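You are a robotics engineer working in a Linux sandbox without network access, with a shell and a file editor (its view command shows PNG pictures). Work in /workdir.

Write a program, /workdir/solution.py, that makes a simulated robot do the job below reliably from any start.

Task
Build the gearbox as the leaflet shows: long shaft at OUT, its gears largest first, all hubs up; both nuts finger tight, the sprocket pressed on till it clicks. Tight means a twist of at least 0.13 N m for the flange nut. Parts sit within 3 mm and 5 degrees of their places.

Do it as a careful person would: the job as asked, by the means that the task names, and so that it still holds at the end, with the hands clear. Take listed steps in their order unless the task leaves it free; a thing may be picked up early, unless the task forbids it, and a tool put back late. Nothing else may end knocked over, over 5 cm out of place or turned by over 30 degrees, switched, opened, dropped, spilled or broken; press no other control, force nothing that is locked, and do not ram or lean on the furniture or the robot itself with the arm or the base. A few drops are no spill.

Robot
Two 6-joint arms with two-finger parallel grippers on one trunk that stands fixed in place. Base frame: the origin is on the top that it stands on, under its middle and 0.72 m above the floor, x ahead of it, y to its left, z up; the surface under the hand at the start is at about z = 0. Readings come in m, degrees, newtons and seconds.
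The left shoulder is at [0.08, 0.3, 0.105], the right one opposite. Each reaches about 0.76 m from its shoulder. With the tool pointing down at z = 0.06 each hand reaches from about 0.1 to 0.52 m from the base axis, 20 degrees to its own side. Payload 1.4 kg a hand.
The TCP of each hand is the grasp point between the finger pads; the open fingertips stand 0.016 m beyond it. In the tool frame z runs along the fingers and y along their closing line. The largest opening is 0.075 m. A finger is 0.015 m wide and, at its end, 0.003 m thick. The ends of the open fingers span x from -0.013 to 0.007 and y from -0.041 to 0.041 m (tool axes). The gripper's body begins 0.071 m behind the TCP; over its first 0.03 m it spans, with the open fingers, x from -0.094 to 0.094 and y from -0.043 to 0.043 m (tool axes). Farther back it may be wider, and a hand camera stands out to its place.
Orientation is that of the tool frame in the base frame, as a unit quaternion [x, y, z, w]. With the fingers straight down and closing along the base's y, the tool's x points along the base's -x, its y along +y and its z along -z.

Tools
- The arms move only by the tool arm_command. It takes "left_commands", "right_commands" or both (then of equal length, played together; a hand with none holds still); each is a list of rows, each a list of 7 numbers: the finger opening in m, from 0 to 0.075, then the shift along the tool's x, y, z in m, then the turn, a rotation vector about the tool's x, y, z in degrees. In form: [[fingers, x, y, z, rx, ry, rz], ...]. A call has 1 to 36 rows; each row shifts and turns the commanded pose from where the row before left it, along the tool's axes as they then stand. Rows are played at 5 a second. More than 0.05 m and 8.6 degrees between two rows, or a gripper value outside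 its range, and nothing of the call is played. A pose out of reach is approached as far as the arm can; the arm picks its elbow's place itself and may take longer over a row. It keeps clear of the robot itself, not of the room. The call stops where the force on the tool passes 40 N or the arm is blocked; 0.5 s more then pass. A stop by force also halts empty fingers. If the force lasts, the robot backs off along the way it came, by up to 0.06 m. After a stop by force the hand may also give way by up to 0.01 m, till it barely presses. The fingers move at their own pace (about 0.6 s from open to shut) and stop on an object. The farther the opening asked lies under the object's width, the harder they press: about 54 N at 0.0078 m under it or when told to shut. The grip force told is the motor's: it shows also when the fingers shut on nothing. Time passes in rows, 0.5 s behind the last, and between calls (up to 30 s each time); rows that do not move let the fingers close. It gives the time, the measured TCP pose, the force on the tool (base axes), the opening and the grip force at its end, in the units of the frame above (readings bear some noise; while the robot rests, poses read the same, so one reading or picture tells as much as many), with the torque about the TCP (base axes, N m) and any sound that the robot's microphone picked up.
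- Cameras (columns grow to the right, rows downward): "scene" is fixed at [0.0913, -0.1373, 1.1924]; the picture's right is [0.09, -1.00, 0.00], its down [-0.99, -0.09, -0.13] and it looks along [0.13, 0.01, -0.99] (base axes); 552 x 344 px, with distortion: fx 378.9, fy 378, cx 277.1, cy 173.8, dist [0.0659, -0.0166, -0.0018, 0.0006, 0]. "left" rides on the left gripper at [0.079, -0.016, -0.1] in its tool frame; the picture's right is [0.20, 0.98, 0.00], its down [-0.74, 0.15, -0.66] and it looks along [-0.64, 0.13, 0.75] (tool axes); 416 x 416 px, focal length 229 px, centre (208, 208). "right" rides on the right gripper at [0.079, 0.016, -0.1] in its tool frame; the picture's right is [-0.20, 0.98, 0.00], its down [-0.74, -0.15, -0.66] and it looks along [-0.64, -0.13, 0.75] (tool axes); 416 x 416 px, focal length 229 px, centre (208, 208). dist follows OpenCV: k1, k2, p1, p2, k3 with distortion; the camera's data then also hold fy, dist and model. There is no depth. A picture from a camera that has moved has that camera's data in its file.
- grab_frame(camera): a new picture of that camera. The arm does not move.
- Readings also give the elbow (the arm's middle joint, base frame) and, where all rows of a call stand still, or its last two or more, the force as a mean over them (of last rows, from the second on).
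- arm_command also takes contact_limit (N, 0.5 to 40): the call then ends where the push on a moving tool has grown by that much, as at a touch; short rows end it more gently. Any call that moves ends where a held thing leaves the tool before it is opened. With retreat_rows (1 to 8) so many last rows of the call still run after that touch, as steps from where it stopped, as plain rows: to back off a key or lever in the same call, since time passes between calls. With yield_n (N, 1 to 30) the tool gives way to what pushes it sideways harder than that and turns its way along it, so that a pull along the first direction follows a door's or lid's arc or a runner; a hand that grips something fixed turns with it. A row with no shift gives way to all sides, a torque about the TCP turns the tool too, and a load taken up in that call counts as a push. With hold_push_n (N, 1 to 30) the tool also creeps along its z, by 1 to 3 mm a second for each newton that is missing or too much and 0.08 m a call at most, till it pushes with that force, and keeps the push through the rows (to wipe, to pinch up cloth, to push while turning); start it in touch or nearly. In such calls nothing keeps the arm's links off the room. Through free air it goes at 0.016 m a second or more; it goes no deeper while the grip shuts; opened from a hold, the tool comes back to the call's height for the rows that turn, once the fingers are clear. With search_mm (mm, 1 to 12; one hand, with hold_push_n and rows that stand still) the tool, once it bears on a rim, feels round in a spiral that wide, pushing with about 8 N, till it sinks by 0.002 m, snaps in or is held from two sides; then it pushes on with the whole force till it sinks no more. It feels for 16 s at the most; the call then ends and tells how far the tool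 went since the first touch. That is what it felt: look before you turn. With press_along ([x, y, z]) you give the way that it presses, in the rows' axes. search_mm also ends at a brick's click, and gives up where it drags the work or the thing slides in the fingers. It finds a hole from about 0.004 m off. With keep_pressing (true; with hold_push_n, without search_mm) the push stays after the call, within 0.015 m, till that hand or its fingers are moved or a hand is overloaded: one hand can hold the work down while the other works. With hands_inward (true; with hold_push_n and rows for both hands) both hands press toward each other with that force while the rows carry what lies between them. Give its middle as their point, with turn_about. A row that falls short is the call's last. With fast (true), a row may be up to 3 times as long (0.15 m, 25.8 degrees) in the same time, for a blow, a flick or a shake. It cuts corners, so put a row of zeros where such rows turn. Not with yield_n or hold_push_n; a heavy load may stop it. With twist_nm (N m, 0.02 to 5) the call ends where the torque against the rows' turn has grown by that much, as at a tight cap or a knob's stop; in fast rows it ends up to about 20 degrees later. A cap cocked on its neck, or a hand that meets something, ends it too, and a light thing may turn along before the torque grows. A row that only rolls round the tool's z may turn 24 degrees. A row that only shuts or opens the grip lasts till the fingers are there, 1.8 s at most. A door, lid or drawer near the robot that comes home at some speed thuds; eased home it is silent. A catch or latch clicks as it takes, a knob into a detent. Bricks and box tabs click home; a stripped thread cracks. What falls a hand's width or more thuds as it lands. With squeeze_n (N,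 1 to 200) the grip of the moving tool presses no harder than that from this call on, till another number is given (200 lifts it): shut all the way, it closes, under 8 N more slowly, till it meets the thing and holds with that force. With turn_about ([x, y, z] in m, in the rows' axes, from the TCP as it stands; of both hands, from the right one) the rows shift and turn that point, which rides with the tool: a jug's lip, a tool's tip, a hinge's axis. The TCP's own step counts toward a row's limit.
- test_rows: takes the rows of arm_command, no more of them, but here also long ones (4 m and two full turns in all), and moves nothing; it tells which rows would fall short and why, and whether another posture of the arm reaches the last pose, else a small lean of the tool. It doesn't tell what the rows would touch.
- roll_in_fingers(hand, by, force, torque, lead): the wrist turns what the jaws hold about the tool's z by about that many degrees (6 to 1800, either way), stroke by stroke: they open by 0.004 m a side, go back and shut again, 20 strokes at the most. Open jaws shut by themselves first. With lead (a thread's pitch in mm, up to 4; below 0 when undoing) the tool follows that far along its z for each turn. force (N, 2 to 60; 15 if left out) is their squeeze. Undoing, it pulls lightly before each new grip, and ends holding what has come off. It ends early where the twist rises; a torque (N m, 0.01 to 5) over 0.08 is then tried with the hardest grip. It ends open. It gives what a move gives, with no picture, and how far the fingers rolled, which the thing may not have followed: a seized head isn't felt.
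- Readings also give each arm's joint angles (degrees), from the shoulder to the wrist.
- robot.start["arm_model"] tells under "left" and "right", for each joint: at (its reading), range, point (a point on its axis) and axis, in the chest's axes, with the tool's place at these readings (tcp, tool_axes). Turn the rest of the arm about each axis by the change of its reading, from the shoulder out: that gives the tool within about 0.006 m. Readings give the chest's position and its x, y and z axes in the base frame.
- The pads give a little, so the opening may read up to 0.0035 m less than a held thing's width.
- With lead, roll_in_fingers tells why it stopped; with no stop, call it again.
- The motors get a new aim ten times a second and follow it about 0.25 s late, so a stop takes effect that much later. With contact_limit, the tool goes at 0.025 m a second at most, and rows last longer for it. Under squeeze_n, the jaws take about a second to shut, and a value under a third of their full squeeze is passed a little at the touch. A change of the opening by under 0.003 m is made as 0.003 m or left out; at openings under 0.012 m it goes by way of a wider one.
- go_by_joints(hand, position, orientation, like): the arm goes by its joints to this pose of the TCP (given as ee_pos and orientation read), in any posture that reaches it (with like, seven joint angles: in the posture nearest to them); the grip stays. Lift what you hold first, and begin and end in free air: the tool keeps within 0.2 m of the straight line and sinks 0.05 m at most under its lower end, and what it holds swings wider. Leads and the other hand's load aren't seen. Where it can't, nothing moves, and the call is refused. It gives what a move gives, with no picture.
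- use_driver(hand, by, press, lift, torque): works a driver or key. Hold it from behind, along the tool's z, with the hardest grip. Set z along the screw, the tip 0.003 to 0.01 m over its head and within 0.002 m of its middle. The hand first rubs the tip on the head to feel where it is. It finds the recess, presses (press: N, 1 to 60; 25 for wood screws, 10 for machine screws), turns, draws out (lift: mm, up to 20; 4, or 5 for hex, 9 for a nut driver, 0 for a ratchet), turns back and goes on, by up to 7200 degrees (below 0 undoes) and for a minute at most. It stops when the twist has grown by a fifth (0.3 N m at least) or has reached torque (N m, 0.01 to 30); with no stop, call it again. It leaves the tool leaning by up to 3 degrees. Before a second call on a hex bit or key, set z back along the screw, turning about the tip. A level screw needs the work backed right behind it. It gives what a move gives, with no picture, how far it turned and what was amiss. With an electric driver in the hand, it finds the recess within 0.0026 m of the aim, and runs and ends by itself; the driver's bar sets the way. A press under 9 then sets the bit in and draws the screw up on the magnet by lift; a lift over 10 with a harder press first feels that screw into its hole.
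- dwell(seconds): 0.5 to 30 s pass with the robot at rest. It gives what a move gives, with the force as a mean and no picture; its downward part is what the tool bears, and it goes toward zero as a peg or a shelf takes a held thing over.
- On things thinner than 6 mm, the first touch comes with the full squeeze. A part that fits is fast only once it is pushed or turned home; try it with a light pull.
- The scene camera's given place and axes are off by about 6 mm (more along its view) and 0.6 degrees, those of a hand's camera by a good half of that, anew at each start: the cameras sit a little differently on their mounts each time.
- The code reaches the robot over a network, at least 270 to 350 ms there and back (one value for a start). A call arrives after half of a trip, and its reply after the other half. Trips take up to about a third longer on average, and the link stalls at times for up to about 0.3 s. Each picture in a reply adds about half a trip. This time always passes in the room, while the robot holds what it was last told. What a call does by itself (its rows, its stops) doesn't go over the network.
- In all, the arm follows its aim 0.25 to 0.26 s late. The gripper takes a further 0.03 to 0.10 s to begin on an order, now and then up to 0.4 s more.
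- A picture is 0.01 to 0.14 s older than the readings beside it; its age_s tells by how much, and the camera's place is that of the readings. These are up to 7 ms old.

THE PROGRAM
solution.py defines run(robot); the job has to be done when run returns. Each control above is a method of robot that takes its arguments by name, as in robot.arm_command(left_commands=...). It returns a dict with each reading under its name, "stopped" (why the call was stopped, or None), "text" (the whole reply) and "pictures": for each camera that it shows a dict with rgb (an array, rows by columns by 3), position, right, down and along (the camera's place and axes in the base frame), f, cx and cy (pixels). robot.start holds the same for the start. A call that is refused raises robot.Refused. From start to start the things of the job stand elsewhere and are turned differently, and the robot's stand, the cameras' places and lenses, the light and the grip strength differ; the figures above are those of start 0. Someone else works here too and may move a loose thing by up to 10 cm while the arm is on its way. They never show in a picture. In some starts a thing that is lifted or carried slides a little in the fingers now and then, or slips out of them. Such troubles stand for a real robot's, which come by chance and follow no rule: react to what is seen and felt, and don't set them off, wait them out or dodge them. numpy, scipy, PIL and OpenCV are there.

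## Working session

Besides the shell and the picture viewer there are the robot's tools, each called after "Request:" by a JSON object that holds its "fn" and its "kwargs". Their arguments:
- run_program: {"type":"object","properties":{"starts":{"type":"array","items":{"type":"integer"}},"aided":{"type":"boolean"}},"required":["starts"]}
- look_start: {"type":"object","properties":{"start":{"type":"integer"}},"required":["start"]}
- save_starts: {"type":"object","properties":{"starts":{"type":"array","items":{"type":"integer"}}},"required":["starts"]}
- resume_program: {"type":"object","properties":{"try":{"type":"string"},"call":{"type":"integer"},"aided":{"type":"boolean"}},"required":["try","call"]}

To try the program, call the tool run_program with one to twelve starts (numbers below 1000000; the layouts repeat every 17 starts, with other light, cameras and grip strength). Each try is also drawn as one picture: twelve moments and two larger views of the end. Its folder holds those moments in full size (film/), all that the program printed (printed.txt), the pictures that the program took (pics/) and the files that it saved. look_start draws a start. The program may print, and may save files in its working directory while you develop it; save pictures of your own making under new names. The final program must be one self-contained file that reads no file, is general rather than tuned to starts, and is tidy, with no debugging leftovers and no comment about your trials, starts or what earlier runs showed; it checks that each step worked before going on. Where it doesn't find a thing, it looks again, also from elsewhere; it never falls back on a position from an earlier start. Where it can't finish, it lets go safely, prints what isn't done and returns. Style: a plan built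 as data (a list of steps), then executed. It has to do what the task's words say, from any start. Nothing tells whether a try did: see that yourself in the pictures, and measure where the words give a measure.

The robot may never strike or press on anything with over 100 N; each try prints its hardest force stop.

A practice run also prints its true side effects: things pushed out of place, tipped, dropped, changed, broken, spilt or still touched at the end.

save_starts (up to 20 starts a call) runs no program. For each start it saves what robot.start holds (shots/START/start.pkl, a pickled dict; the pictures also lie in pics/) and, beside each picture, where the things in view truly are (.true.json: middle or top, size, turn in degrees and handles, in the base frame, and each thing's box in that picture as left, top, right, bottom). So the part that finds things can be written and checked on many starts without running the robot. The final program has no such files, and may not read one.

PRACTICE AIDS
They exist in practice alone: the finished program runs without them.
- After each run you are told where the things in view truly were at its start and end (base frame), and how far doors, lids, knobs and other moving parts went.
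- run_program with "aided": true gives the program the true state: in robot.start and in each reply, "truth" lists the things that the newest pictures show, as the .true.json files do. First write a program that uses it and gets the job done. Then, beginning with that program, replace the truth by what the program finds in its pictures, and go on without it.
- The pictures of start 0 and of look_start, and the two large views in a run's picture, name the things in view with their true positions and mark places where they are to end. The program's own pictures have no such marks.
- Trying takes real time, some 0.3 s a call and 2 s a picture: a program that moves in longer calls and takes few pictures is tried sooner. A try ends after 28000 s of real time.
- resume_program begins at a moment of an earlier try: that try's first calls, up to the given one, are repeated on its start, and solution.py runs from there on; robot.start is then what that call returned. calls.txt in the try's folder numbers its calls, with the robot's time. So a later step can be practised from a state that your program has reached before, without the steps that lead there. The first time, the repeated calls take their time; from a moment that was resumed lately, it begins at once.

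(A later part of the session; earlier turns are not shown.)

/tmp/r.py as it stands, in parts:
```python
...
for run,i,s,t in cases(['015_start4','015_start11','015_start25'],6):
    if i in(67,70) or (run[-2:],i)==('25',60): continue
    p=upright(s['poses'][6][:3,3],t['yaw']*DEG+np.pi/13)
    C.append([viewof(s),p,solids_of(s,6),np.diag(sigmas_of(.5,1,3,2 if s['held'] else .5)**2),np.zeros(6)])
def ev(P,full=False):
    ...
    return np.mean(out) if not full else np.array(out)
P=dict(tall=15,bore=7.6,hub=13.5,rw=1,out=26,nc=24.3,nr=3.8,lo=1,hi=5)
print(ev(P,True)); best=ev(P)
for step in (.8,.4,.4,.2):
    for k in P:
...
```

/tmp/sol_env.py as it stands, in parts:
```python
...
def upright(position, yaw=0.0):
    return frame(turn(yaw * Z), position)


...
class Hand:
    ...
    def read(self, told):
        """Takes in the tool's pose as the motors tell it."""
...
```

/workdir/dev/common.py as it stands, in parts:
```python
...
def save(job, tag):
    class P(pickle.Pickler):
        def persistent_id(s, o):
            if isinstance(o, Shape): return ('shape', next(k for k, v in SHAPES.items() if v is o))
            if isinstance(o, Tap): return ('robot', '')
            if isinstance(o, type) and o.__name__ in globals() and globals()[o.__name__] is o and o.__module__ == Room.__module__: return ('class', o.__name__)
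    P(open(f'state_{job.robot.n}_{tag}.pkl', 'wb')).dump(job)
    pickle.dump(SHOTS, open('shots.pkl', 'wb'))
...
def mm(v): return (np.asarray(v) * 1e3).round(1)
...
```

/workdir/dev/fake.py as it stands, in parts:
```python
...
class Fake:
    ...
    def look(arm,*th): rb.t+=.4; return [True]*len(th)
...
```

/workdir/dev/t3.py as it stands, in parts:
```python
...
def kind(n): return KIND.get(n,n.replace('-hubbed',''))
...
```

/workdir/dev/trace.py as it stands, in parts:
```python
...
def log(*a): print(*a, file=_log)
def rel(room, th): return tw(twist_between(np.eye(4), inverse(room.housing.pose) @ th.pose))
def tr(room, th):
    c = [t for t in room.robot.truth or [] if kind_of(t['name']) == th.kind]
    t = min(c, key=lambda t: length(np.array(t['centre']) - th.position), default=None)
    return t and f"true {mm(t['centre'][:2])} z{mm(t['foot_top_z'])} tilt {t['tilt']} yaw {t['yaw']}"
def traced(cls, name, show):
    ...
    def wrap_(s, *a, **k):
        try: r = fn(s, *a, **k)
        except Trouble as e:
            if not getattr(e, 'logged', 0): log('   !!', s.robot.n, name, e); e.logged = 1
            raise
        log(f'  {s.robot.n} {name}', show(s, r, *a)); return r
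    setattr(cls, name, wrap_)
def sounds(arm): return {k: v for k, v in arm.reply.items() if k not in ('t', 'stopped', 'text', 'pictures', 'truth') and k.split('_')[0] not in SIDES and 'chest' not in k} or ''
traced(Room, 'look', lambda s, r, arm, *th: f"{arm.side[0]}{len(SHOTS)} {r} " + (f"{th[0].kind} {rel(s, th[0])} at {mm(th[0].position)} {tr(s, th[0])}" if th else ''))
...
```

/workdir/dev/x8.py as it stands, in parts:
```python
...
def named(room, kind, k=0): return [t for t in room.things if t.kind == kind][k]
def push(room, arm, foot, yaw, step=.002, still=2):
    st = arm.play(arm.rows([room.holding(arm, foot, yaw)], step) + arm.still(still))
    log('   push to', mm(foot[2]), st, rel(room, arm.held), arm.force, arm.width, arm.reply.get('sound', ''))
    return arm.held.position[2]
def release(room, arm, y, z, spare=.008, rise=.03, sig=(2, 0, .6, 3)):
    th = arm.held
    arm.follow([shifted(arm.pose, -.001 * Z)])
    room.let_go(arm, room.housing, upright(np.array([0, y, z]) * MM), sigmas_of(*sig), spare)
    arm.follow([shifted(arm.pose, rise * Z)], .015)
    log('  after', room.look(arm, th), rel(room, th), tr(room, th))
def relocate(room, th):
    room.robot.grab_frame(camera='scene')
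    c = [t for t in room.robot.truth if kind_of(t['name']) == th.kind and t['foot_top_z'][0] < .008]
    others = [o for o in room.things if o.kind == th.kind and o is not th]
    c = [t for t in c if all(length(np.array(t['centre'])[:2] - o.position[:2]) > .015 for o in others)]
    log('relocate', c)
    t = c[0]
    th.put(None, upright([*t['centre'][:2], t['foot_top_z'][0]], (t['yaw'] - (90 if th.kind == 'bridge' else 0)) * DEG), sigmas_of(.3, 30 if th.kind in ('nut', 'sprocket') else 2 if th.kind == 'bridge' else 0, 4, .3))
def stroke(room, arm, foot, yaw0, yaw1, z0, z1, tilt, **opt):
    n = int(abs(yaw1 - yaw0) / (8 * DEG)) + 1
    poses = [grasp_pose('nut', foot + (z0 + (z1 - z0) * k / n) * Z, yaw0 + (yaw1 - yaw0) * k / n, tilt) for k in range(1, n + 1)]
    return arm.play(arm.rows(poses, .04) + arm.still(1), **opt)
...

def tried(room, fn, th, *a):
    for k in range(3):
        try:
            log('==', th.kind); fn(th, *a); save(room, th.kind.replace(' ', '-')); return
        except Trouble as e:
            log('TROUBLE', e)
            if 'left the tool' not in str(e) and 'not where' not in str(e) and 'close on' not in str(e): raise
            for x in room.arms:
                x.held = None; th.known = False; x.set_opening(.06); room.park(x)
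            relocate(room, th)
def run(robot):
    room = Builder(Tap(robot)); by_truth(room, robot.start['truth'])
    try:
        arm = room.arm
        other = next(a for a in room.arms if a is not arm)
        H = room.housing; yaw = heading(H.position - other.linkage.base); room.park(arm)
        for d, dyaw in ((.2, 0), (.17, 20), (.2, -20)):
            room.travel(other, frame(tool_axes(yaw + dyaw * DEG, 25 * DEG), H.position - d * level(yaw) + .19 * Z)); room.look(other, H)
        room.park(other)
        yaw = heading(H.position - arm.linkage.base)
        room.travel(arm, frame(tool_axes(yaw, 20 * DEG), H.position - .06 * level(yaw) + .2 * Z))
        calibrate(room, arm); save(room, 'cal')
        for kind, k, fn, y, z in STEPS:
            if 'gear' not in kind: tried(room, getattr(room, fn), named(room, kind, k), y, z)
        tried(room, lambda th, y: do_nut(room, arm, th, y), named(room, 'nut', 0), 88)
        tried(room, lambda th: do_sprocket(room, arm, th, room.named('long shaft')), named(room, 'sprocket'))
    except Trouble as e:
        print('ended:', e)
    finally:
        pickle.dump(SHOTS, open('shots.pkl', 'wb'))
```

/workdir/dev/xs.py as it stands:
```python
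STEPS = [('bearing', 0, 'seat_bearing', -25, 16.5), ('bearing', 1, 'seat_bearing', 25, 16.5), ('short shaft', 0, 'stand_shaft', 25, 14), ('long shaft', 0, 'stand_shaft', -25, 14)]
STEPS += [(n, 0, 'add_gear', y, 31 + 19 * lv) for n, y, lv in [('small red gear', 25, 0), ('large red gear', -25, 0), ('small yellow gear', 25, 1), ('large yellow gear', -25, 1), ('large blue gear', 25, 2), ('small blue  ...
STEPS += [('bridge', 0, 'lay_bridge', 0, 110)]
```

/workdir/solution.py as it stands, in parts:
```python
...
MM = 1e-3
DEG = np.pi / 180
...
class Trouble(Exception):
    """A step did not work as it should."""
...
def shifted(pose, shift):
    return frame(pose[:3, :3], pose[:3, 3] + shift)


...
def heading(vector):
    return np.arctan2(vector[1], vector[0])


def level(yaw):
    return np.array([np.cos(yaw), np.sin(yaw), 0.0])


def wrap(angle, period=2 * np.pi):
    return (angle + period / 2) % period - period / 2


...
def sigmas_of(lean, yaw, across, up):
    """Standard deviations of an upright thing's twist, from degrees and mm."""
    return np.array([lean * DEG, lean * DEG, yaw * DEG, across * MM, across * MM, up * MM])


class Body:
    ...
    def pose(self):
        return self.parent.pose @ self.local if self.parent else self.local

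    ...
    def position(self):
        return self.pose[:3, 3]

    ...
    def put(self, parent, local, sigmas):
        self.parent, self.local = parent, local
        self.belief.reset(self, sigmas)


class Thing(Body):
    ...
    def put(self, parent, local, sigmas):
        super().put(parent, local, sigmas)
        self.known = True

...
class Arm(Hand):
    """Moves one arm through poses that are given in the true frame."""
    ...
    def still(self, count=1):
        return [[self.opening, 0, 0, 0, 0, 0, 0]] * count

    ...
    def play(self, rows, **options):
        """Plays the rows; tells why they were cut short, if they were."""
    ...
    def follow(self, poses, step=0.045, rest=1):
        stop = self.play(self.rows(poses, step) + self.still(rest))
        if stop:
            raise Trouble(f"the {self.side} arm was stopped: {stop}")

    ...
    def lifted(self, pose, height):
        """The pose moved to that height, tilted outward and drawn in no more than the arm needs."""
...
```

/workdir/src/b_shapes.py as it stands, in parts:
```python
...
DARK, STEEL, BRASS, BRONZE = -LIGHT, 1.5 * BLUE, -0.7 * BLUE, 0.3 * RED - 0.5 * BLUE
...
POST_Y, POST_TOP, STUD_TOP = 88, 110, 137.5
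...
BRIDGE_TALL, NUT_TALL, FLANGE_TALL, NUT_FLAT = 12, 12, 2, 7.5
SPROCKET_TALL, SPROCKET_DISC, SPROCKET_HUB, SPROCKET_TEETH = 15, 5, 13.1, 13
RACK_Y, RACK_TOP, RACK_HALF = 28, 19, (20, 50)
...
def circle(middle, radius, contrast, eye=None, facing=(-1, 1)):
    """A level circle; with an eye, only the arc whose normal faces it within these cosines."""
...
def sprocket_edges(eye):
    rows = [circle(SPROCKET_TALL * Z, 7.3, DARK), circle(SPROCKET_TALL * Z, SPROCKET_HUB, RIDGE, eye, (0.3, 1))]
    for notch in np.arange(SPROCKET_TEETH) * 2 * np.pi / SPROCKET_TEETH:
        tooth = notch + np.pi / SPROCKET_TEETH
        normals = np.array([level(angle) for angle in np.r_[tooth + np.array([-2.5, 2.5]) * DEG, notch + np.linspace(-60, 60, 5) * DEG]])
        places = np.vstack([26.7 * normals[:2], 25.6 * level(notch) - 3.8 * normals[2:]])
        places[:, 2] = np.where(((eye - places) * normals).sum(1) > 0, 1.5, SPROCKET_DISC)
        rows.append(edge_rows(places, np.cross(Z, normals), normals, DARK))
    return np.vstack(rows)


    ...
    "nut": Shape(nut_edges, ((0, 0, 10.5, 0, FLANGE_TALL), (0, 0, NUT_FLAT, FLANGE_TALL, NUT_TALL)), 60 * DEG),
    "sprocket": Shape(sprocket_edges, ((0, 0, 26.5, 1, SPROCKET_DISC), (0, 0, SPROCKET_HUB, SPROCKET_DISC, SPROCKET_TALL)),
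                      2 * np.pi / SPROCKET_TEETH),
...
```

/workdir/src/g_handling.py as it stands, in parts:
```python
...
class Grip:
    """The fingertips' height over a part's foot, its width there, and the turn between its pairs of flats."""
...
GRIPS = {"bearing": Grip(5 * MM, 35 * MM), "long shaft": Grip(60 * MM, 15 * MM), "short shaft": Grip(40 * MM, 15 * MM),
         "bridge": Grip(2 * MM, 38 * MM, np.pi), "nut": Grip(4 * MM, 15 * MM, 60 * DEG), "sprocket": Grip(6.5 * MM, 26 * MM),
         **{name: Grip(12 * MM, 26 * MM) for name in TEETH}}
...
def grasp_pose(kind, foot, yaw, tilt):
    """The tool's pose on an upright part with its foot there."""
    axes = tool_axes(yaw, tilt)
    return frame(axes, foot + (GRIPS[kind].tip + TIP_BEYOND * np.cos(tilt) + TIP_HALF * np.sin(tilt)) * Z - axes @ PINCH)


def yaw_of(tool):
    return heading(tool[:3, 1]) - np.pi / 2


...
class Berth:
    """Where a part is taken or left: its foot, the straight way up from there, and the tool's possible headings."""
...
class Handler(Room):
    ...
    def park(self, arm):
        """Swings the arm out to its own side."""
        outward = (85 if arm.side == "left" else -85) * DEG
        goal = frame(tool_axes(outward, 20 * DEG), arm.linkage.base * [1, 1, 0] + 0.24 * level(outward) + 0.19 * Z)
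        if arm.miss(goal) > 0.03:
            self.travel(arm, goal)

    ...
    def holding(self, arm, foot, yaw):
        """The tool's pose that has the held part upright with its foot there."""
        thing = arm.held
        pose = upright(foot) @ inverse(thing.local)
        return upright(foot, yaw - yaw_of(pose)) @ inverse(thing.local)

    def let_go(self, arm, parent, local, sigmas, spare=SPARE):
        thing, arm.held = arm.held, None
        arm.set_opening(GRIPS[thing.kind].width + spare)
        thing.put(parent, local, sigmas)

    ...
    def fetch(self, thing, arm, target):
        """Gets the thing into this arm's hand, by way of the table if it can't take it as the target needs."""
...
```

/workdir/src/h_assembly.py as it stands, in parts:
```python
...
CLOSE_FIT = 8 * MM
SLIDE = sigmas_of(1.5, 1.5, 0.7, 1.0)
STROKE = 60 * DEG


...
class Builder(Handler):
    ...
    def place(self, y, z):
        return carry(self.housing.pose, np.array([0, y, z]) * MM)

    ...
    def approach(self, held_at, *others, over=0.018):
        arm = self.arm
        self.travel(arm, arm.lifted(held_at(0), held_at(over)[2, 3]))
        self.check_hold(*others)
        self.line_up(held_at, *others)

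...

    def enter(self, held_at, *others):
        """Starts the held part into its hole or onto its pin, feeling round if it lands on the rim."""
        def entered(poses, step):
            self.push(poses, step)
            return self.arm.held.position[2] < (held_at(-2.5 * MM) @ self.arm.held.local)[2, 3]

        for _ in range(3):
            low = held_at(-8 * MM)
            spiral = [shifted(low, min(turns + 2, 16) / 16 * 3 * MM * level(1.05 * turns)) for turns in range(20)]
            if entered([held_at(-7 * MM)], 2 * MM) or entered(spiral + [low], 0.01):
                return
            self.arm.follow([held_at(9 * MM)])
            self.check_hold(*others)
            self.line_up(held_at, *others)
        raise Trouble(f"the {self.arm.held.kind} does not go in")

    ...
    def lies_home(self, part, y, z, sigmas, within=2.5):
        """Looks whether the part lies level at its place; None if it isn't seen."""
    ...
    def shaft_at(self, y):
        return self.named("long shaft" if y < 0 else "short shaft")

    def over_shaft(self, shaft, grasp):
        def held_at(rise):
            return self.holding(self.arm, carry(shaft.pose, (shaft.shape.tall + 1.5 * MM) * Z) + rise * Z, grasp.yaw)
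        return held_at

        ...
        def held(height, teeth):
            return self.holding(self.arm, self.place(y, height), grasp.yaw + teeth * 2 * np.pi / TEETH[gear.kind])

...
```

View /workdir/v/b.png

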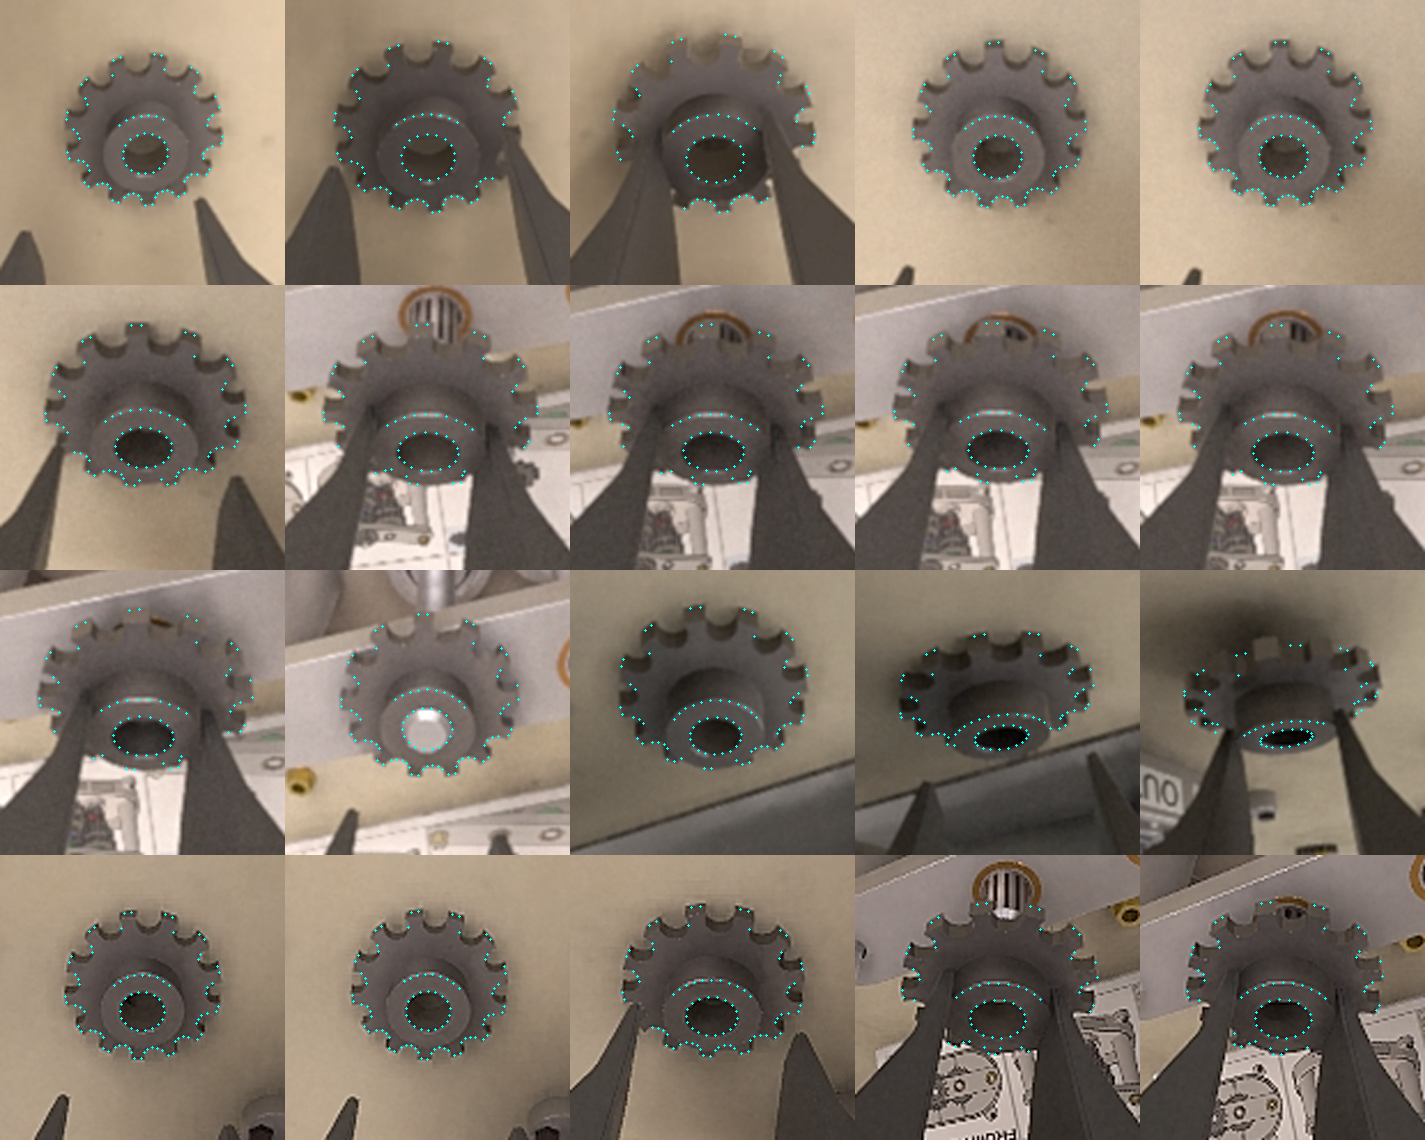

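```bash
cd /workdir/dev; python - <<'E'
s=open('/tmp/r.py').read()
s=s.replace("if i in(67,70) or (run[-2:],i)==('25',60): continue","if s['side']=='right' and (run[-2:]!='11') or i==70: continue")
s=s.replace("2 if s['held'] else .5","2 if s['held'] or s['poses'][6][2,3]>.1 else .02").replace("p=upright(s['poses'][6][:3,3],","p=upright(s['poses'][6][:3,3]*[1,1,s['poses'][6][2,3]>.005],")
s=s.replace("P=dict(tall=15,bore=7.6,hub=13.5,rw=1,out=26,nc=24.3,nr=3.8,lo=1,hi=5)","P=dict(tall=15.4,bore=7.4,hub=13.3,rw=1,out=27.1,nc=25.9,nr=3.8,lo=1,hi=5)").replace("(.8,.4,.4,.2)","(.6,.3,.3,.15)")
open('/tmp/r.py','w').write(s)
E
python /tmp/r.py
```

```text
[0.77 0.81 0.63 0.74 0.64 0.66 0.65 0.64 0.75 0.61 0.51 0.32 0.8  0.83 0.66 0.77 0.78 0.78 0.76 0.7  0.81 0.8  0.72 0.84 0.77 0.77 0.74 0.6  0.7 ]
{'tall': 15.4, 'bore': 7.4, 'hub': 13.3, 'rw': 1, 'out': 27.1, 'nc': 25.9, 'nr': 3.8, 'lo': 1, 'hi': 5} 0.7086966309205208
{'tall': 15.4, 'bore': 7.4, 'hub': 13.3, 'rw': 1, 'out': 27.4, 'nc': 25.9, 'nr': 3.8, 'lo': 1, 'hi': 4.7} 0.7133138153575758
{'tall': 15.1, 'bore': 7.4, 'hub': 13.3, 'rw': 1, 'out': 27.4, 'nc': 26.2, 'nr': 3.8, 'lo': 1, 'hi': 4.4} 0.7243154253175942
{'tall': 15.1, 'bore': 7.4, 'hub': 13.45, 'rw': 1, 'out': 27.4, 'nc': 26.2, 'nr': 3.8, 'lo': 1, 'hi': 4.4} 0.7289342658442555
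[0.8  0.82 0.66 0.76 0.69 0.68 0.67 0.65 0.76 0.63 0.52 0.31 0.83 0.85 0.67 0.79 0.79 0.79 0.78 0.68 0.82 0.81 0.74 0.86 0.79 0.78 0.76 0.6  0.84] [ 0.    0.    0.    0.1   0.1  -0.16 -0.24 -0.42 -0.2  -0.   -0.   -0.68  0.    0.    0.   -0.38 -0.58 -0.78 -0.89 -1.17  0.    0.    0.    0.    0.   -0.27 -0.43 -0.78
  1.42]
```

```bash
cd /workdir; python - <<'E'
p='src/b_shapes.py'; s=open(p).read()
s=s.replace("circle(SPROCKET_TALL * Z, 7.3, DARK)","circle(SPROCKET_TALL * Z, 7.4, DARK)").replace("26.7 * normals[:2], 25.6 *","27.3 * normals[:2], 26.1 *").replace("> 0, 1.5, SPROCKET_DISC)","> 0, 0.7, SPROCKET_DISC)")
s=s.replace("15, 5, 13.1, 13","15, 4.5, 13.4, 13").replace("((0, 0, 26.5, 1, SPROCKET_DISC)","((0, 0, 27, 0.5, SPROCKET_DISC)")
open(p,'w').write(s)
p='src/g_handling.py'; s=open(p).read()
s=s.replace('"nut": Grip(4 * MM, 15 * MM, 60 * DEG), "sprocket": Grip(6.5 * MM, 26 * MM)','"nut": Grip(5 * MM, 15 * MM, 60 * DEG), "sprocket": Grip(6.5 * MM, 27 * MM)')
open(p,'w').write(s)
p='src/h_assembly.py'; s=open(p).read()
s=s.replace('''    def enter(self, held_at, *others):
        """Starts the held part into its hole or onto its pin, feeling round if it lands on the rim."""
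        def entered(poses, step):
            self.push(poses, step)
            return self.arm.held.position[2] < (held_at(-2.5 * MM) @ self.arm.held.local)[2, 3]

        for _ in range(3):
            low = held_at(-8 * MM)
            spiral = [shifted(low, min(turns + 2, 16) / 16 * 3 * MM * level(1.05 * turns)) for turns in range(20)]
            if entered([held_at(-7 * MM)], 2 * MM) or entered(spiral + [low], 0.01):''','''    def enter(self, held_at, *others, depth=2.5 * MM):
        """Starts the held part that deep into its hole or onto its pin, feeling round if it lands on the rim."""
        def entered(poses, step):
            self.push(poses, step)
            return self.arm.held.position[2] < (held_at(-depth) @ self.arm.held.local)[2, 3]

        for _ in range(3):
            low = held_at(-depth - 5.5 * MM)
            spiral = [shifted(low, min(turns + 2, 16) / 16 * 3 * MM * level(1.05 * turns)) for turns in range(20)]
            if entered([held_at(-depth - 4.5 * MM)], 2 * MM) or entered(spiral + [low], 0.01):''')
s=s.replace("STROKE = 60 * DEG\n","THREAD_START, PITCH, STROKE, FINGER_TIGHT = 130, 1.5, 60 * DEG, 0.25\n")
s+='''
    def start_nut(self, nut, y, z):
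        """Sets the nut on its stud and gives it a first turn; returns the grasp."""
        arm = self.arm
        outward = heading(self.place(y, z) - arm.linkage.base)
        grasp = self.fetch(nut, arm, Berth(self.place(y, z + 4), 0.02, np.array([outward]), CLOSE_FIT, tilts=(14 * DEG, 26 * DEG)))

        def held_at(rise):
            return self.holding(arm, self.place(y, STUD_TOP) + rise * Z, outward)

        self.approach(held_at)
        self.enter(held_at, depth=5 * MM)
        self.push([self.holding(arm, self.place(y, THREAD_START - 3), yaw) for yaw in outward - np.linspace(0, STROKE, 9)], 0.04)
        own = heading(nut.pose[:3, 0]) - self.ahead
        self.let_go(arm, self.housing, upright(np.array([0, y, THREAD_START - 0.5]) * MM, own), sigmas_of(1, 3, 0.5, 1), 12 * MM)
        return grasp

    def screw_nut(self, nut, y, z):
        """Turns the nut on, stroke by stroke, until two strokes running end early at the twist of finger tight."""
        arm, grasp = self.arm, self.start_nut(nut, y, z)
        wide, height, tight = arm.opening, THREAD_START - 0.5, 0

        def arc(first, last, sink):
            yaws = np.linspace(first, last, 2 + int(abs(last - first) / (8 * DEG)))[1:]
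            return [grasp_pose("nut", self.place(y, height - sink), yaw, grasp.tilt) for yaw in yaws]

        for stroke in range(40):
            flats = wrap(heading(nut.pose[:3, 0]) + np.pi / 2 - grasp.yaw + 15 * DEG, 60 * DEG) - 15 * DEG
            first = grasp.yaw + STROKE + flats
            rows = arm.rows(arc(grasp.yaw + wrap(yaw_of(arm.pose) - grasp.yaw), first, 0), 0.04) + arm.still()
            arm.opening = 0.0
            arm.play(rows + arm.still())
            gripped, before = abs(arm.width - GRIPS["nut"].width + MM) < 2 * MM, yaw_of(arm.pose)
            stop = arm.play(arm.rows(arc(first, grasp.yaw - STROKE, 1), 0.04) + arm.still(), twist_nm=FINGER_TIGHT)
            turned = wrap(before - yaw_of(arm.pose))
            arm.opening = wide
            arm.play(arm.still())
            height = max(height - PITCH * turned / (2 * np.pi), z - 1)
            nut.put(self.housing, upright(np.array([0, y, height]) * MM, before - turned + np.pi / 2 - self.ahead),
                    sigmas_of(1, 4 if gripped else 30, 0.5, 1))
            if stop or not gripped or stroke % 4 == 0:
                if self.look(arm, nut)[0]:
                    height = self.height(nut)
            tight = tight + 1 if stop and gripped and height < z + 2 and (not tight or turned < 30 * DEG) else 0
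            log('  stroke', stroke, mm(arm.width), gripped, round(turned / DEG), round(height, 1), stop, tight)
            if tight == 2:
                return arm.follow([arm.lifted(arm.pose, arm.pose[2, 3] + 0.03)], 0.015)
        raise Trouble("the nut does not come tight")

    def press_sprocket(self, sprocket, y, z):
        arm, shaft = self.arm, self.shaft_at(y)
        outward = heading(self.place(y, z) - arm.linkage.base)
        grasp = self.fetch(sprocket, arm, Berth(self.place(y, z + 3), 0.025, outward + np.arange(-30, 31, 15) * DEG, CLOSE_FIT))
        self.approach(self.over_shaft(shaft, grasp))
        self.enter(self.over_shaft(shaft, grasp), depth=5 * MM)
        for depth in (0, 6, 12, 18, 24, 30, 36, 42, 48):
            arm.play(arm.rows([self.holding(arm, self.place(y, z - depth), grasp.yaw)], 3 * MM) + arm.still(2))
            log('  press', depth, rel(self, sprocket), arm.force, arm.reply[arm.side + '_torque'], sounds(arm), arm.reply['stopped'], self.look(arm, sprocket), tr(self, sprocket))
            if sounds(arm) or arm.reply['stopped']:
                log(arm.reply['text'])
                break
        self.release(y, z, sigmas_of(1, 3, 0.5, 2))
        self.lies_home(sprocket, y, z, sigmas_of(1, 3, 0.5, 2))
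'''
open(p,'w').write(s)
p='dev/trace.py'; s=open(p).read()
s=s.replace("and 'chest' not in k}","and 'chest' not in k and 'joints allow' not in k}")
s+='''_play = Arm.play
def play2(s, rows, **o):
    r = _play(s, rows, **o)
    if sounds(s): log('   ~~', s.robot.n, sounds(s))
    return r
Arm.play = play2
'''
open(p,'w').write(s)
p='dev/x8.py'; s=open(p).read()
a=s.index('def push('); b=s.index('def relocate'); s=s[:a]+s[b:]
a=s.index('def stroke('); b=s.index('def tried'); s=s[:a]+s[b:]
a=s.index("            if 'gear' not in kind"); b=s.index("    except Trouble as e:\n        print('ended")
s=s[:a]+"            tried(room, getattr(room, fn), named(room, kind, k), y, z)\n        room.park(arm)\n"+s[b:]
s=s.replace("log('==', th.kind); fn(th, *a); save(room, th.kind.replace(' ', '-')); return","log('==', th.kind, room.arm.reply['t']); fn(th, *a); save(room, th.kind.replace(' ', '-')); return")
s=s.replace("            relocate(room, th)","            relocate(room, th)\n    raise Trouble('gave up')")
s=s.replace("2 if th.kind == 'bridge' else 0, 4, .3))","2 if th.kind == 'bridge' else 0, 6, .3))")
open(p,'w').write(s)
open('dev/xs.py','a').write("STEPS += [('nut', 0, 'screw_nut', 88, 121.5), ('nut', 1, 'screw_nut', -88, 121.5), ('sprocket', 0, 'press_sprocket', -25, 122)]\n")
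E
python dev/build.py common.py trace.py xs.py x8.py; python -c "import ast;ast.parse(open('solution.py').read())"; cat dev/fake.py dev/fk.sh
```

```text
"""kinematic stand-in for the robot: checks the planner on all layouts"""
from off import *
import u, time
os.makedirs('/tmp/fk',exist_ok=True); os.chdir('/tmp/fk'); M=env('common.py','xs.py'); globals().update({k:v for k,v in vars(M).items() if not k.startswith('__')})
class Fake:
    Refused=RuntimeError
    def __init__(s,i):
        s.start=u.start(i); s.start['truth']=fulltruth(i); s.t=0; s.n=0; s.truth=s.start['truth']
        s.L={k:Linkage(s.start,k) for k in SIDES}
        s.P={k:frame(Rotation.from_quat(s.start[k+'_orientation']).as_matrix(),s.start[k+'_ee_pos']) for k in SIDES}
    def arm_command(s,**a):
        side='left' if 'left_commands' in a else 'right'; rows=a[side+'_commands']; stop=None
        for r in rows:
            p=s.P[side]@frame(turn(np.array(r[4:])*DEG),r[1:4]); s.t+=.2
            if s.L[side].slack(s.L[side].solve(p))<-.5*DEG: stop='out of reach %s'%(s.L[side].solve(p)/DEG).round(); break
            s.P[side]=p
        s.t+=.9; s.n+=1; p=s.P[side]
        return {'stopped':stop,side+'_width':rows[-1][0] or s.w,side+'_orientation':Rotation.from_matrix(p[:3,:3]).as_quat(),side+'_ee_pos':p[:3,3],side+'_contact_force':[0,0,0]}
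def fulltruth(i):
    import json
    T=json.load(open('/workdir/dev/layouts.json'))
    return T[str(i)]
def trial(i,seed):
    rb=Fake(i); room=Builder(rb); by_truth(room,rb.truth); rng=np.random.default_rng(seed)
    for a in room.arms:
        if seed: a.errors[0]=rng.normal(0,2.8,6)*DEG; a.correct(np.zeros(24))
    picks=[]
    def look(arm,*th): rb.t+=.4; return [True]*len(th)
    room.look=look
    co=room.close_on
    def close(arm,th): rb.w=GRIPS[th.kind].width; picks.append('%s%d'%(arm.side[0],np.arccos(min(1,-arm.pose[2,2]))/DEG+.5)); co(arm,th)
    room.close_on=close
    out=[]; t0=time.process_time()
    for kind,k,fn,y,z in STEPS:
        th=[t for t in room.things if t.kind==kind][k]; picks.clear()
        try: getattr(room,fn)(th,y,z); out.append('+'.join(picks))
        except Trouble as e:
            out.append('[%s %s: %s]'%(kind,mm(th.position[:2]),str(e)[:70]))
            for a in room.arms: a.held=None
            th.put(room.housing,upright(np.array([0,y,z])*MM),sigmas_of(1,1,1,1))
            for a in room.arms:
                p=rb.P[a.side]=frame(tool_axes(0,20*DEG),a.linkage.base*[1,1,0]+[.2,0,.22]); a.read(p); a.aim=p
    print(i,seed,'t=%d cpu=%d'%(rb.t,time.process_time()-t0),' '.join(out),flush=True)
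if __name__=='__main__':
    for i in eval(sys.argv[1]): trial(i,int(sys.argv[2]) and int(sys.argv[2])*100+i)
#!/bin/bash
cd /workdir/dev; export OMP_NUM_THREADS=1 OPENBLAS_NUM_THREADS=1; (timeout 550 python fake.py "range(0,17,2)" $1 > /tmp/f0.txt 2>&1 & timeout 550 python fake.py "range(1,17,2)" $1 > /tmp/f1.txt 2>&1; wait); cat /tmp/f0.txt /tmp/f1.txt
```

Request:
{"fn": "run_program", "kwargs": {"starts": [8,11,1,14], "aided": true}}

```text
start 8: the program crashed; ended at 62 s after 29 calls; force stops 0; side effects: none; picture: runs/016_start8/film.png
truly, at the start (base frame, m): ball bearing middle [0.516, 0.235, 0.006], turned -165.0 degrees; short input shaft middle [0.51, 0.388, 0.059], turned -90.0 degrees; ball bearing middle [0.404, 0.345, 0.006], turned -112.0 degrees; long output shaft middle [0.51, 0.332, 0.07], turned -90.0 degrees; small red-hubbed gear middle [0.225, 0.36, 0.01], turned -116.0 degrees; large red-hubbed gear middle [0.284, -0.083, 0.01], turned -109.0 degrees; small yellow-hubbed gear middle [0.351, 0.458, 0.01], turned -151.0 degrees; large yellow-hubbed gear middle [0.118, 0.013, 0.01], turned 79.0 degrees; large blue-hubbed gear middle [0.232, 0.447, 0.01], turned 46.0 degrees; small blue-hubbed gear middle [0.39, -0.068, 0.01], turned -39.0 degrees; large green-hubbed gear middle [0.306, 0.308, 0.01], turned -87.0 degrees; small green-hubbed gear middle [0.379, 0.014, 0.01], turned 134.0 degrees; bearing bridge middle [0.25, 0.132, 0.006], turned 82.0 degrees; flange nut middle [0.512, 0.111, 0.006], turned -123.0 degrees; flange nut middle [0.559, 0.127, 0.006], turned 4.0 degrees; drive sprocket middle [0.555, -0.238, 0.008], turned 158.0 degrees
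truly, at the end (base frame, m): ball bearing middle [0.516, 0.235, 0.006], turned -165.0 degrees; short input shaft middle [0.51, 0.388, 0.059], turned -90.0 degrees; ball bearing middle [0.412, 0.184, 0.03], turned -4.0 degrees; long output shaft middle [0.51, 0.332, 0.07], turned -90.0 degrees; small red-hubbed gear middle [0.225, 0.36, 0.01], turned -116.0 degrees; large red-hubbed gear middle [0.284, -0.083, 0.01], turned -109.0 degrees; small yellow-hubbed gear middle [0.351, 0.458, 0.01], turned -151.0 degrees; large yellow-hubbed gear middle [0.118, 0.013, 0.01], turned 79.0 degrees; large blue-hubbed gear middle [0.232, 0.447, 0.01], turned 46.0 degrees; large green-hubbed gear middle [0.306, 0.308, 0.01], turned -87.0 degrees; bearing bridge middle [0.25, 0.132, 0.006], turned 82.0 degrees; flange nut middle [0.512, 0.111, 0.006], turned -123.0 degrees; flange nut middle [0.559, 0.127, 0.006], turned 4.0 degrees; clogged filter element middle [0.365, -0.805, 0.038], turned -90.0 degrees; clean filter element middle [0.28, -0.905, 0.038], turned -90.0 degrees
Traceback (most recent call last):
  File "solution.py", line 1587, in tried
    log('==', th.kind, room.arm.reply['t']); fn(th, *a); save(room, th.kind.replace(' ', '-')); return
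                                             ~~^^^^^^^^
  File "solution.py", line 1313, in seat_bearing
    self.approach(held_at)
    ~~~~~~~~~~~~~^^^^^^^^^
  File "solution.py", line 1252, in approach
    self.travel(arm, arm.lifted(held_at(0), held_at(over)[2, 3]))
    ~~~~~~~~~~~^^^^^^^^^^^^^^^^^^^^^^^^^^^^^^^^^^^^^^^^^^^^^^^^^^
  File "solution.py", line 989, in travel
    arm.follow(self.route(arm, goal))
    ~~~~~~~~~~^^^^^^^^^^^^^^^^^^^^^^^
  File "solution.py", line 809, in follow
    raise Trouble(f"the {self.side} arm was stopped: {stop}")
<run_path>.Trouble: the left arm was stopped: stopped in row 17 (left hand): the held thing left the tool; the commanded pose is now the measured one

During handling of the above exception, another exception occurred:

Traceback (most recent call last):
  File "solution.py", line 1608, in run
    tried(room, getattr(room, fn), named(room, kind, k), y, z)
    ~~~~~^^^^^^^^^^^^^^^^^^^^^^^^^^^^^^^^^^^^^^^^^^^^^^^^^^^^^
  File "solution.py", line 1593, in tried
    relocate(room, th)
    ~~~~~~~~^^^^^^^^^^
  File "solution.py", line 1582, in relocate
    t = c[0]
        ~^^^
IndexError: list index out of range

start 11: the program ran to its end; ended at 981 s after 591 calls; force stops 0; side effects: none; picture: runs/016_start11/film.png
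truly, at the start (base frame, m): ball bearing middle [0.231, 0.408, 0.006], turned 125.0 degrees; short input shaft middle [0.46, 0.338, 0.059], turned -90.0 degrees; ball bearing middle [0.463, 0.205, 0.006], turned 80.0 degrees; long output shaft middle [0.46, 0.282, 0.07], turned -90.0 degrees; small red-hubbed gear middle [0.153, 0.162, 0.01], turned -125.0 degrees; large red-hubbed gear middle [0.188, -0.236, 0.01], turned -35.0 degrees; small yellow-hubbed gear middle [0.338, 0.422, 0.01], turned -88.0 degrees; large yellow-hubbed gear middle [0.129, -0.024, 0.01], turned -29.0 degrees; large blue-hubbed gear middle [0.183, 0.327, 0.01], turned 94.0 degrees; small blue-hubbed gear middle [0.399, -0.247, 0.01], turned 23.0 degrees; large green-hubbed gear middle [0.378, 0.289, 0.01], turned -161.0 degrees; small green-hubbed gear middle [0.258, -0.077, 0.01], turned 180.0 degrees; bearing bridge middle [0.407, -0.084, 0.006], turned -90.0 degrees; flange nut middle [0.459, 0.114, 0.006], turned -135.0 degrees; flange nut middle [0.403, -0.312, 0.006], turned -16.0 degrees; drive sprocket middle [0.588, -0.154, 0.008], turned 101.0 degrees
truly, at the end (base frame, m): ball bearing middle [0.345, 0.135, 0.022], turned 58.0 degrees; short input shaft middle [0.345, 0.135, 0.067], turned -165.0 degrees; long output shaft middle [0.345, 0.085, 0.078], turned -120.0 degrees; small red-hubbed gear middle [0.345, 0.135, 0.041], turned -60.0 degrees; large red-hubbed gear middle [0.345, 0.085, 0.041], turned 26.0 degrees; small yellow-hubbed gear middle [0.345, 0.135, 0.06], turned -81.0 degrees; large yellow-hubbed gear middle [0.345, 0.085, 0.06], turned 46.0 degrees; large blue-hubbed gear middle [0.345, 0.136, 0.079], turned 63.0 degrees; small blue-hubbed gear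 middle [0.345, 0.085, 0.079], turned 103.0 degrees; large green-hubbed gear middle [0.345, 0.136, 0.098], turned 168.0 degrees; small green-hubbed gear middle [0.345, 0.085, 0.098], turned -158.0 degrees; bearing bridge middle [0.345, 0.11, 0.115], turned -90.0 degrees; flange nut middle [0.459, 0.114, 0.006], turned -135.0 degrees; drive sprocket middle [0.588, -0.154, 0.008], turned 101.0 degrees; leaflet middle [0.609, 0.104, 0.133], turned -89.0 degrees; clogged filter element middle [0.315, -0.855, 0.038], turned -90.0 degrees
ended: the nut does not come tight

start 1: the program ran to its end; ended at 963 s after 571 calls; force stops 0; side effects: none; picture: runs/016_start1/film.png
truly, at the start (base frame, m): ball bearing middle [0.493, 0.189, 0.006], turned -162.0 degrees; short input shaft middle [0.51, -0.012, 0.059], turned -90.0 degrees; ball bearing middle [0.519, -0.181, 0.006], turned 48.0 degrees; long output shaft middle [0.51, -0.068, 0.07], turned -90.0 degrees; small red-hubbed gear middle [0.175, -0.01, 0.01], turned 73.0 degrees; large red-hubbed gear middle [0.341, -0.628, 0.01], turned -23.0 degrees; small yellow-hubbed gear middle [0.393, 0.052, 0.01], turned -96.0 degrees; large yellow-hubbed gear middle [0.257, -0.534, 0.01], turned 89.0 degrees; large blue-hubbed gear middle [0.309, 0.111, 0.01], turned 17.0 degrees; small blue-hubbed gear middle [0.357, -0.54, 0.01], turned 82.0 degrees; large green-hubbed gear middle [0.311, -0.088, 0.01], turned -148.0 degrees; small green-hubbed gear middle [0.424, -0.461, 0.01], turned -119.0 degrees; bearing bridge middle [0.279, -0.306, 0.006], turned 102.0 degrees; flange nut middle [0.482, -0.261, 0.006], turned 174.0 degrees; flange nut middle [0.407, -0.38, 0.006], turned -158.0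 degrees; drive sprocket middle [0.492, -0.382, 0.008], turned -9.0 degrees
truly, at the end (base frame, m): ball bearing middle [0.395, -0.215, 0.022], turned 57.0 degrees; short input shaft middle [0.395, -0.215, 0.067], turned -75.0 degrees; long output shaft middle [0.395, -0.265, 0.078], turned -96.0 degrees; small red-hubbed gear middle [0.395, -0.215, 0.041], turned 60.0 degrees; large red-hubbed gear middle [0.395, -0.265, 0.041], turned 29.0 degrees; small yellow-hubbed gear middle [0.395, -0.215, 0.06], turned -143.0 degrees; large yellow-hubbed gear middle [0.395, -0.265, 0.06], turned 146.0 degrees; large blue-hubbed gear middle [0.395, -0.215, 0.079], turned -49.0 degrees; small blue-hubbed gear middle [0.395, -0.265, 0.079], turned 171.0 degrees; large green-hubbed gear middle [0.395, -0.215, 0.098], turned -178.0 degrees; bearing bridge middle [0.395, -0.24, 0.115], turned -90.0 degrees; flange nut middle [0.482, -0.261, 0.006], turned 174.0 degrees; flange nut middle [0.271, 0.017, 0.006], turned -18.0 degrees; drive sprocket middle [0.492, -0.382, 0.008], turned -9.0 degrees; leaflet middle [0.67, -0.332, 0.133], turned -88.0 degrees; label feeder middle [0.346, 0.69, 0.038], turned -90.0 degrees
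ended: the nut does not come tight

start 14: the program ran to its end; ended at 19 s after 8 calls; force stops 0; side effects: none; picture: runs/016_start14/film.png
truly, at the start (base frame, m): ball bearing middle [0.498, 0.456, 0.006], turned 122.0 degrees; short input shaft middle [0.564, 0.197, 0.059], turned -135.0 degrees; ball bearing middle [0.647, 0.392, 0.006], turned -17.0 degrees; long output shaft middle [0.525, 0.157, 0.07], turned -135.0 degrees; small red-hubbed gear middle [0.361, 0.279, 0.01], turned 77.0 degrees; large red-hubbed gear middle [-0.087, 0.081, 0.01], turned -71.0 degrees; small yellow-hubbed gear middle [0.532, 0.37, 0.01], turned 152.0 degrees; large yellow-hubbed gear middle [0.1, 0.126, 0.01], turned -53.0 degrees; large blue-hubbed gear middle [0.421, 0.362, 0.01], turned 38.0 degrees; small blue-hubbed gear middle [0.163, -0.141, 0.01], turned 148.0 degrees; large green-hubbed gear middle [0.458, 0.249, 0.01], turned 97.0 degrees; small green-hubbed gear middle [0.162, 0.002, 0.01], turned -56.0 degrees; bearing bridge middle [0.229, 0.352, 0.006], turned -16.0 degrees; flange nut middle [0.117, 0.044, 0.006], turned -80.0 degrees; flange nut middle [0.208, 0.143, 0.006], turned -159.0 degrees; drive sprocket middle [0.327, -0.053, 0.008], turned -83.0 degrees
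truly, at the end (base frame, m): ball bearing middle [0.498, 0.456, 0.006], turned 122.0 degrees; short input shaft middle [0.564, 0.197, 0.059], turned -135.0 degrees; ball bearing middle [0.647, 0.392, 0.006], turned -17.0 degrees; long output shaft middle [0.525, 0.157, 0.07], turned -135.0 degrees; small red-hubbed gear middle [0.361, 0.279, 0.01], turned 77.0 degrees; large red-hubbed gear middle [-0.087, 0.081, 0.01], turned -71.0 degrees; small yellow-hubbed gear middle [0.532, 0.37, 0.01], turned 152.0 degrees; large yellow-hubbed gear middle [0.1, 0.126, 0.01], turned -53.0 degrees; large blue-hubbed gear middle [0.421, 0.362, 0.01], turned 38.0 degrees; small blue-hubbed gear middle [0.163, -0.141, 0.01], turned 148.0 degrees; large green-hubbed gear middle [0.458, 0.249, 0.01], turned 97.0 degrees; small green-hubbed gear middle [0.162, 0.002, 0.01], turned -56.0 degrees; bearing bridge middle [0.229, 0.352, 0.006], turned -16.0 degrees; flange nut middle [0.117, 0.044, 0.006], turned -80.0 degrees; flange nut middle [0.208, 0.143, 0.006], turned -159.0 degrees; drive sprocket middle [0.327, -0.053, 0.008], turned -83.0 degrees
ended: the right arm was stopped: stopped in row 17 (right hand): the arm was blocked (hand on something outside); the commanded pose is now the measured one
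```

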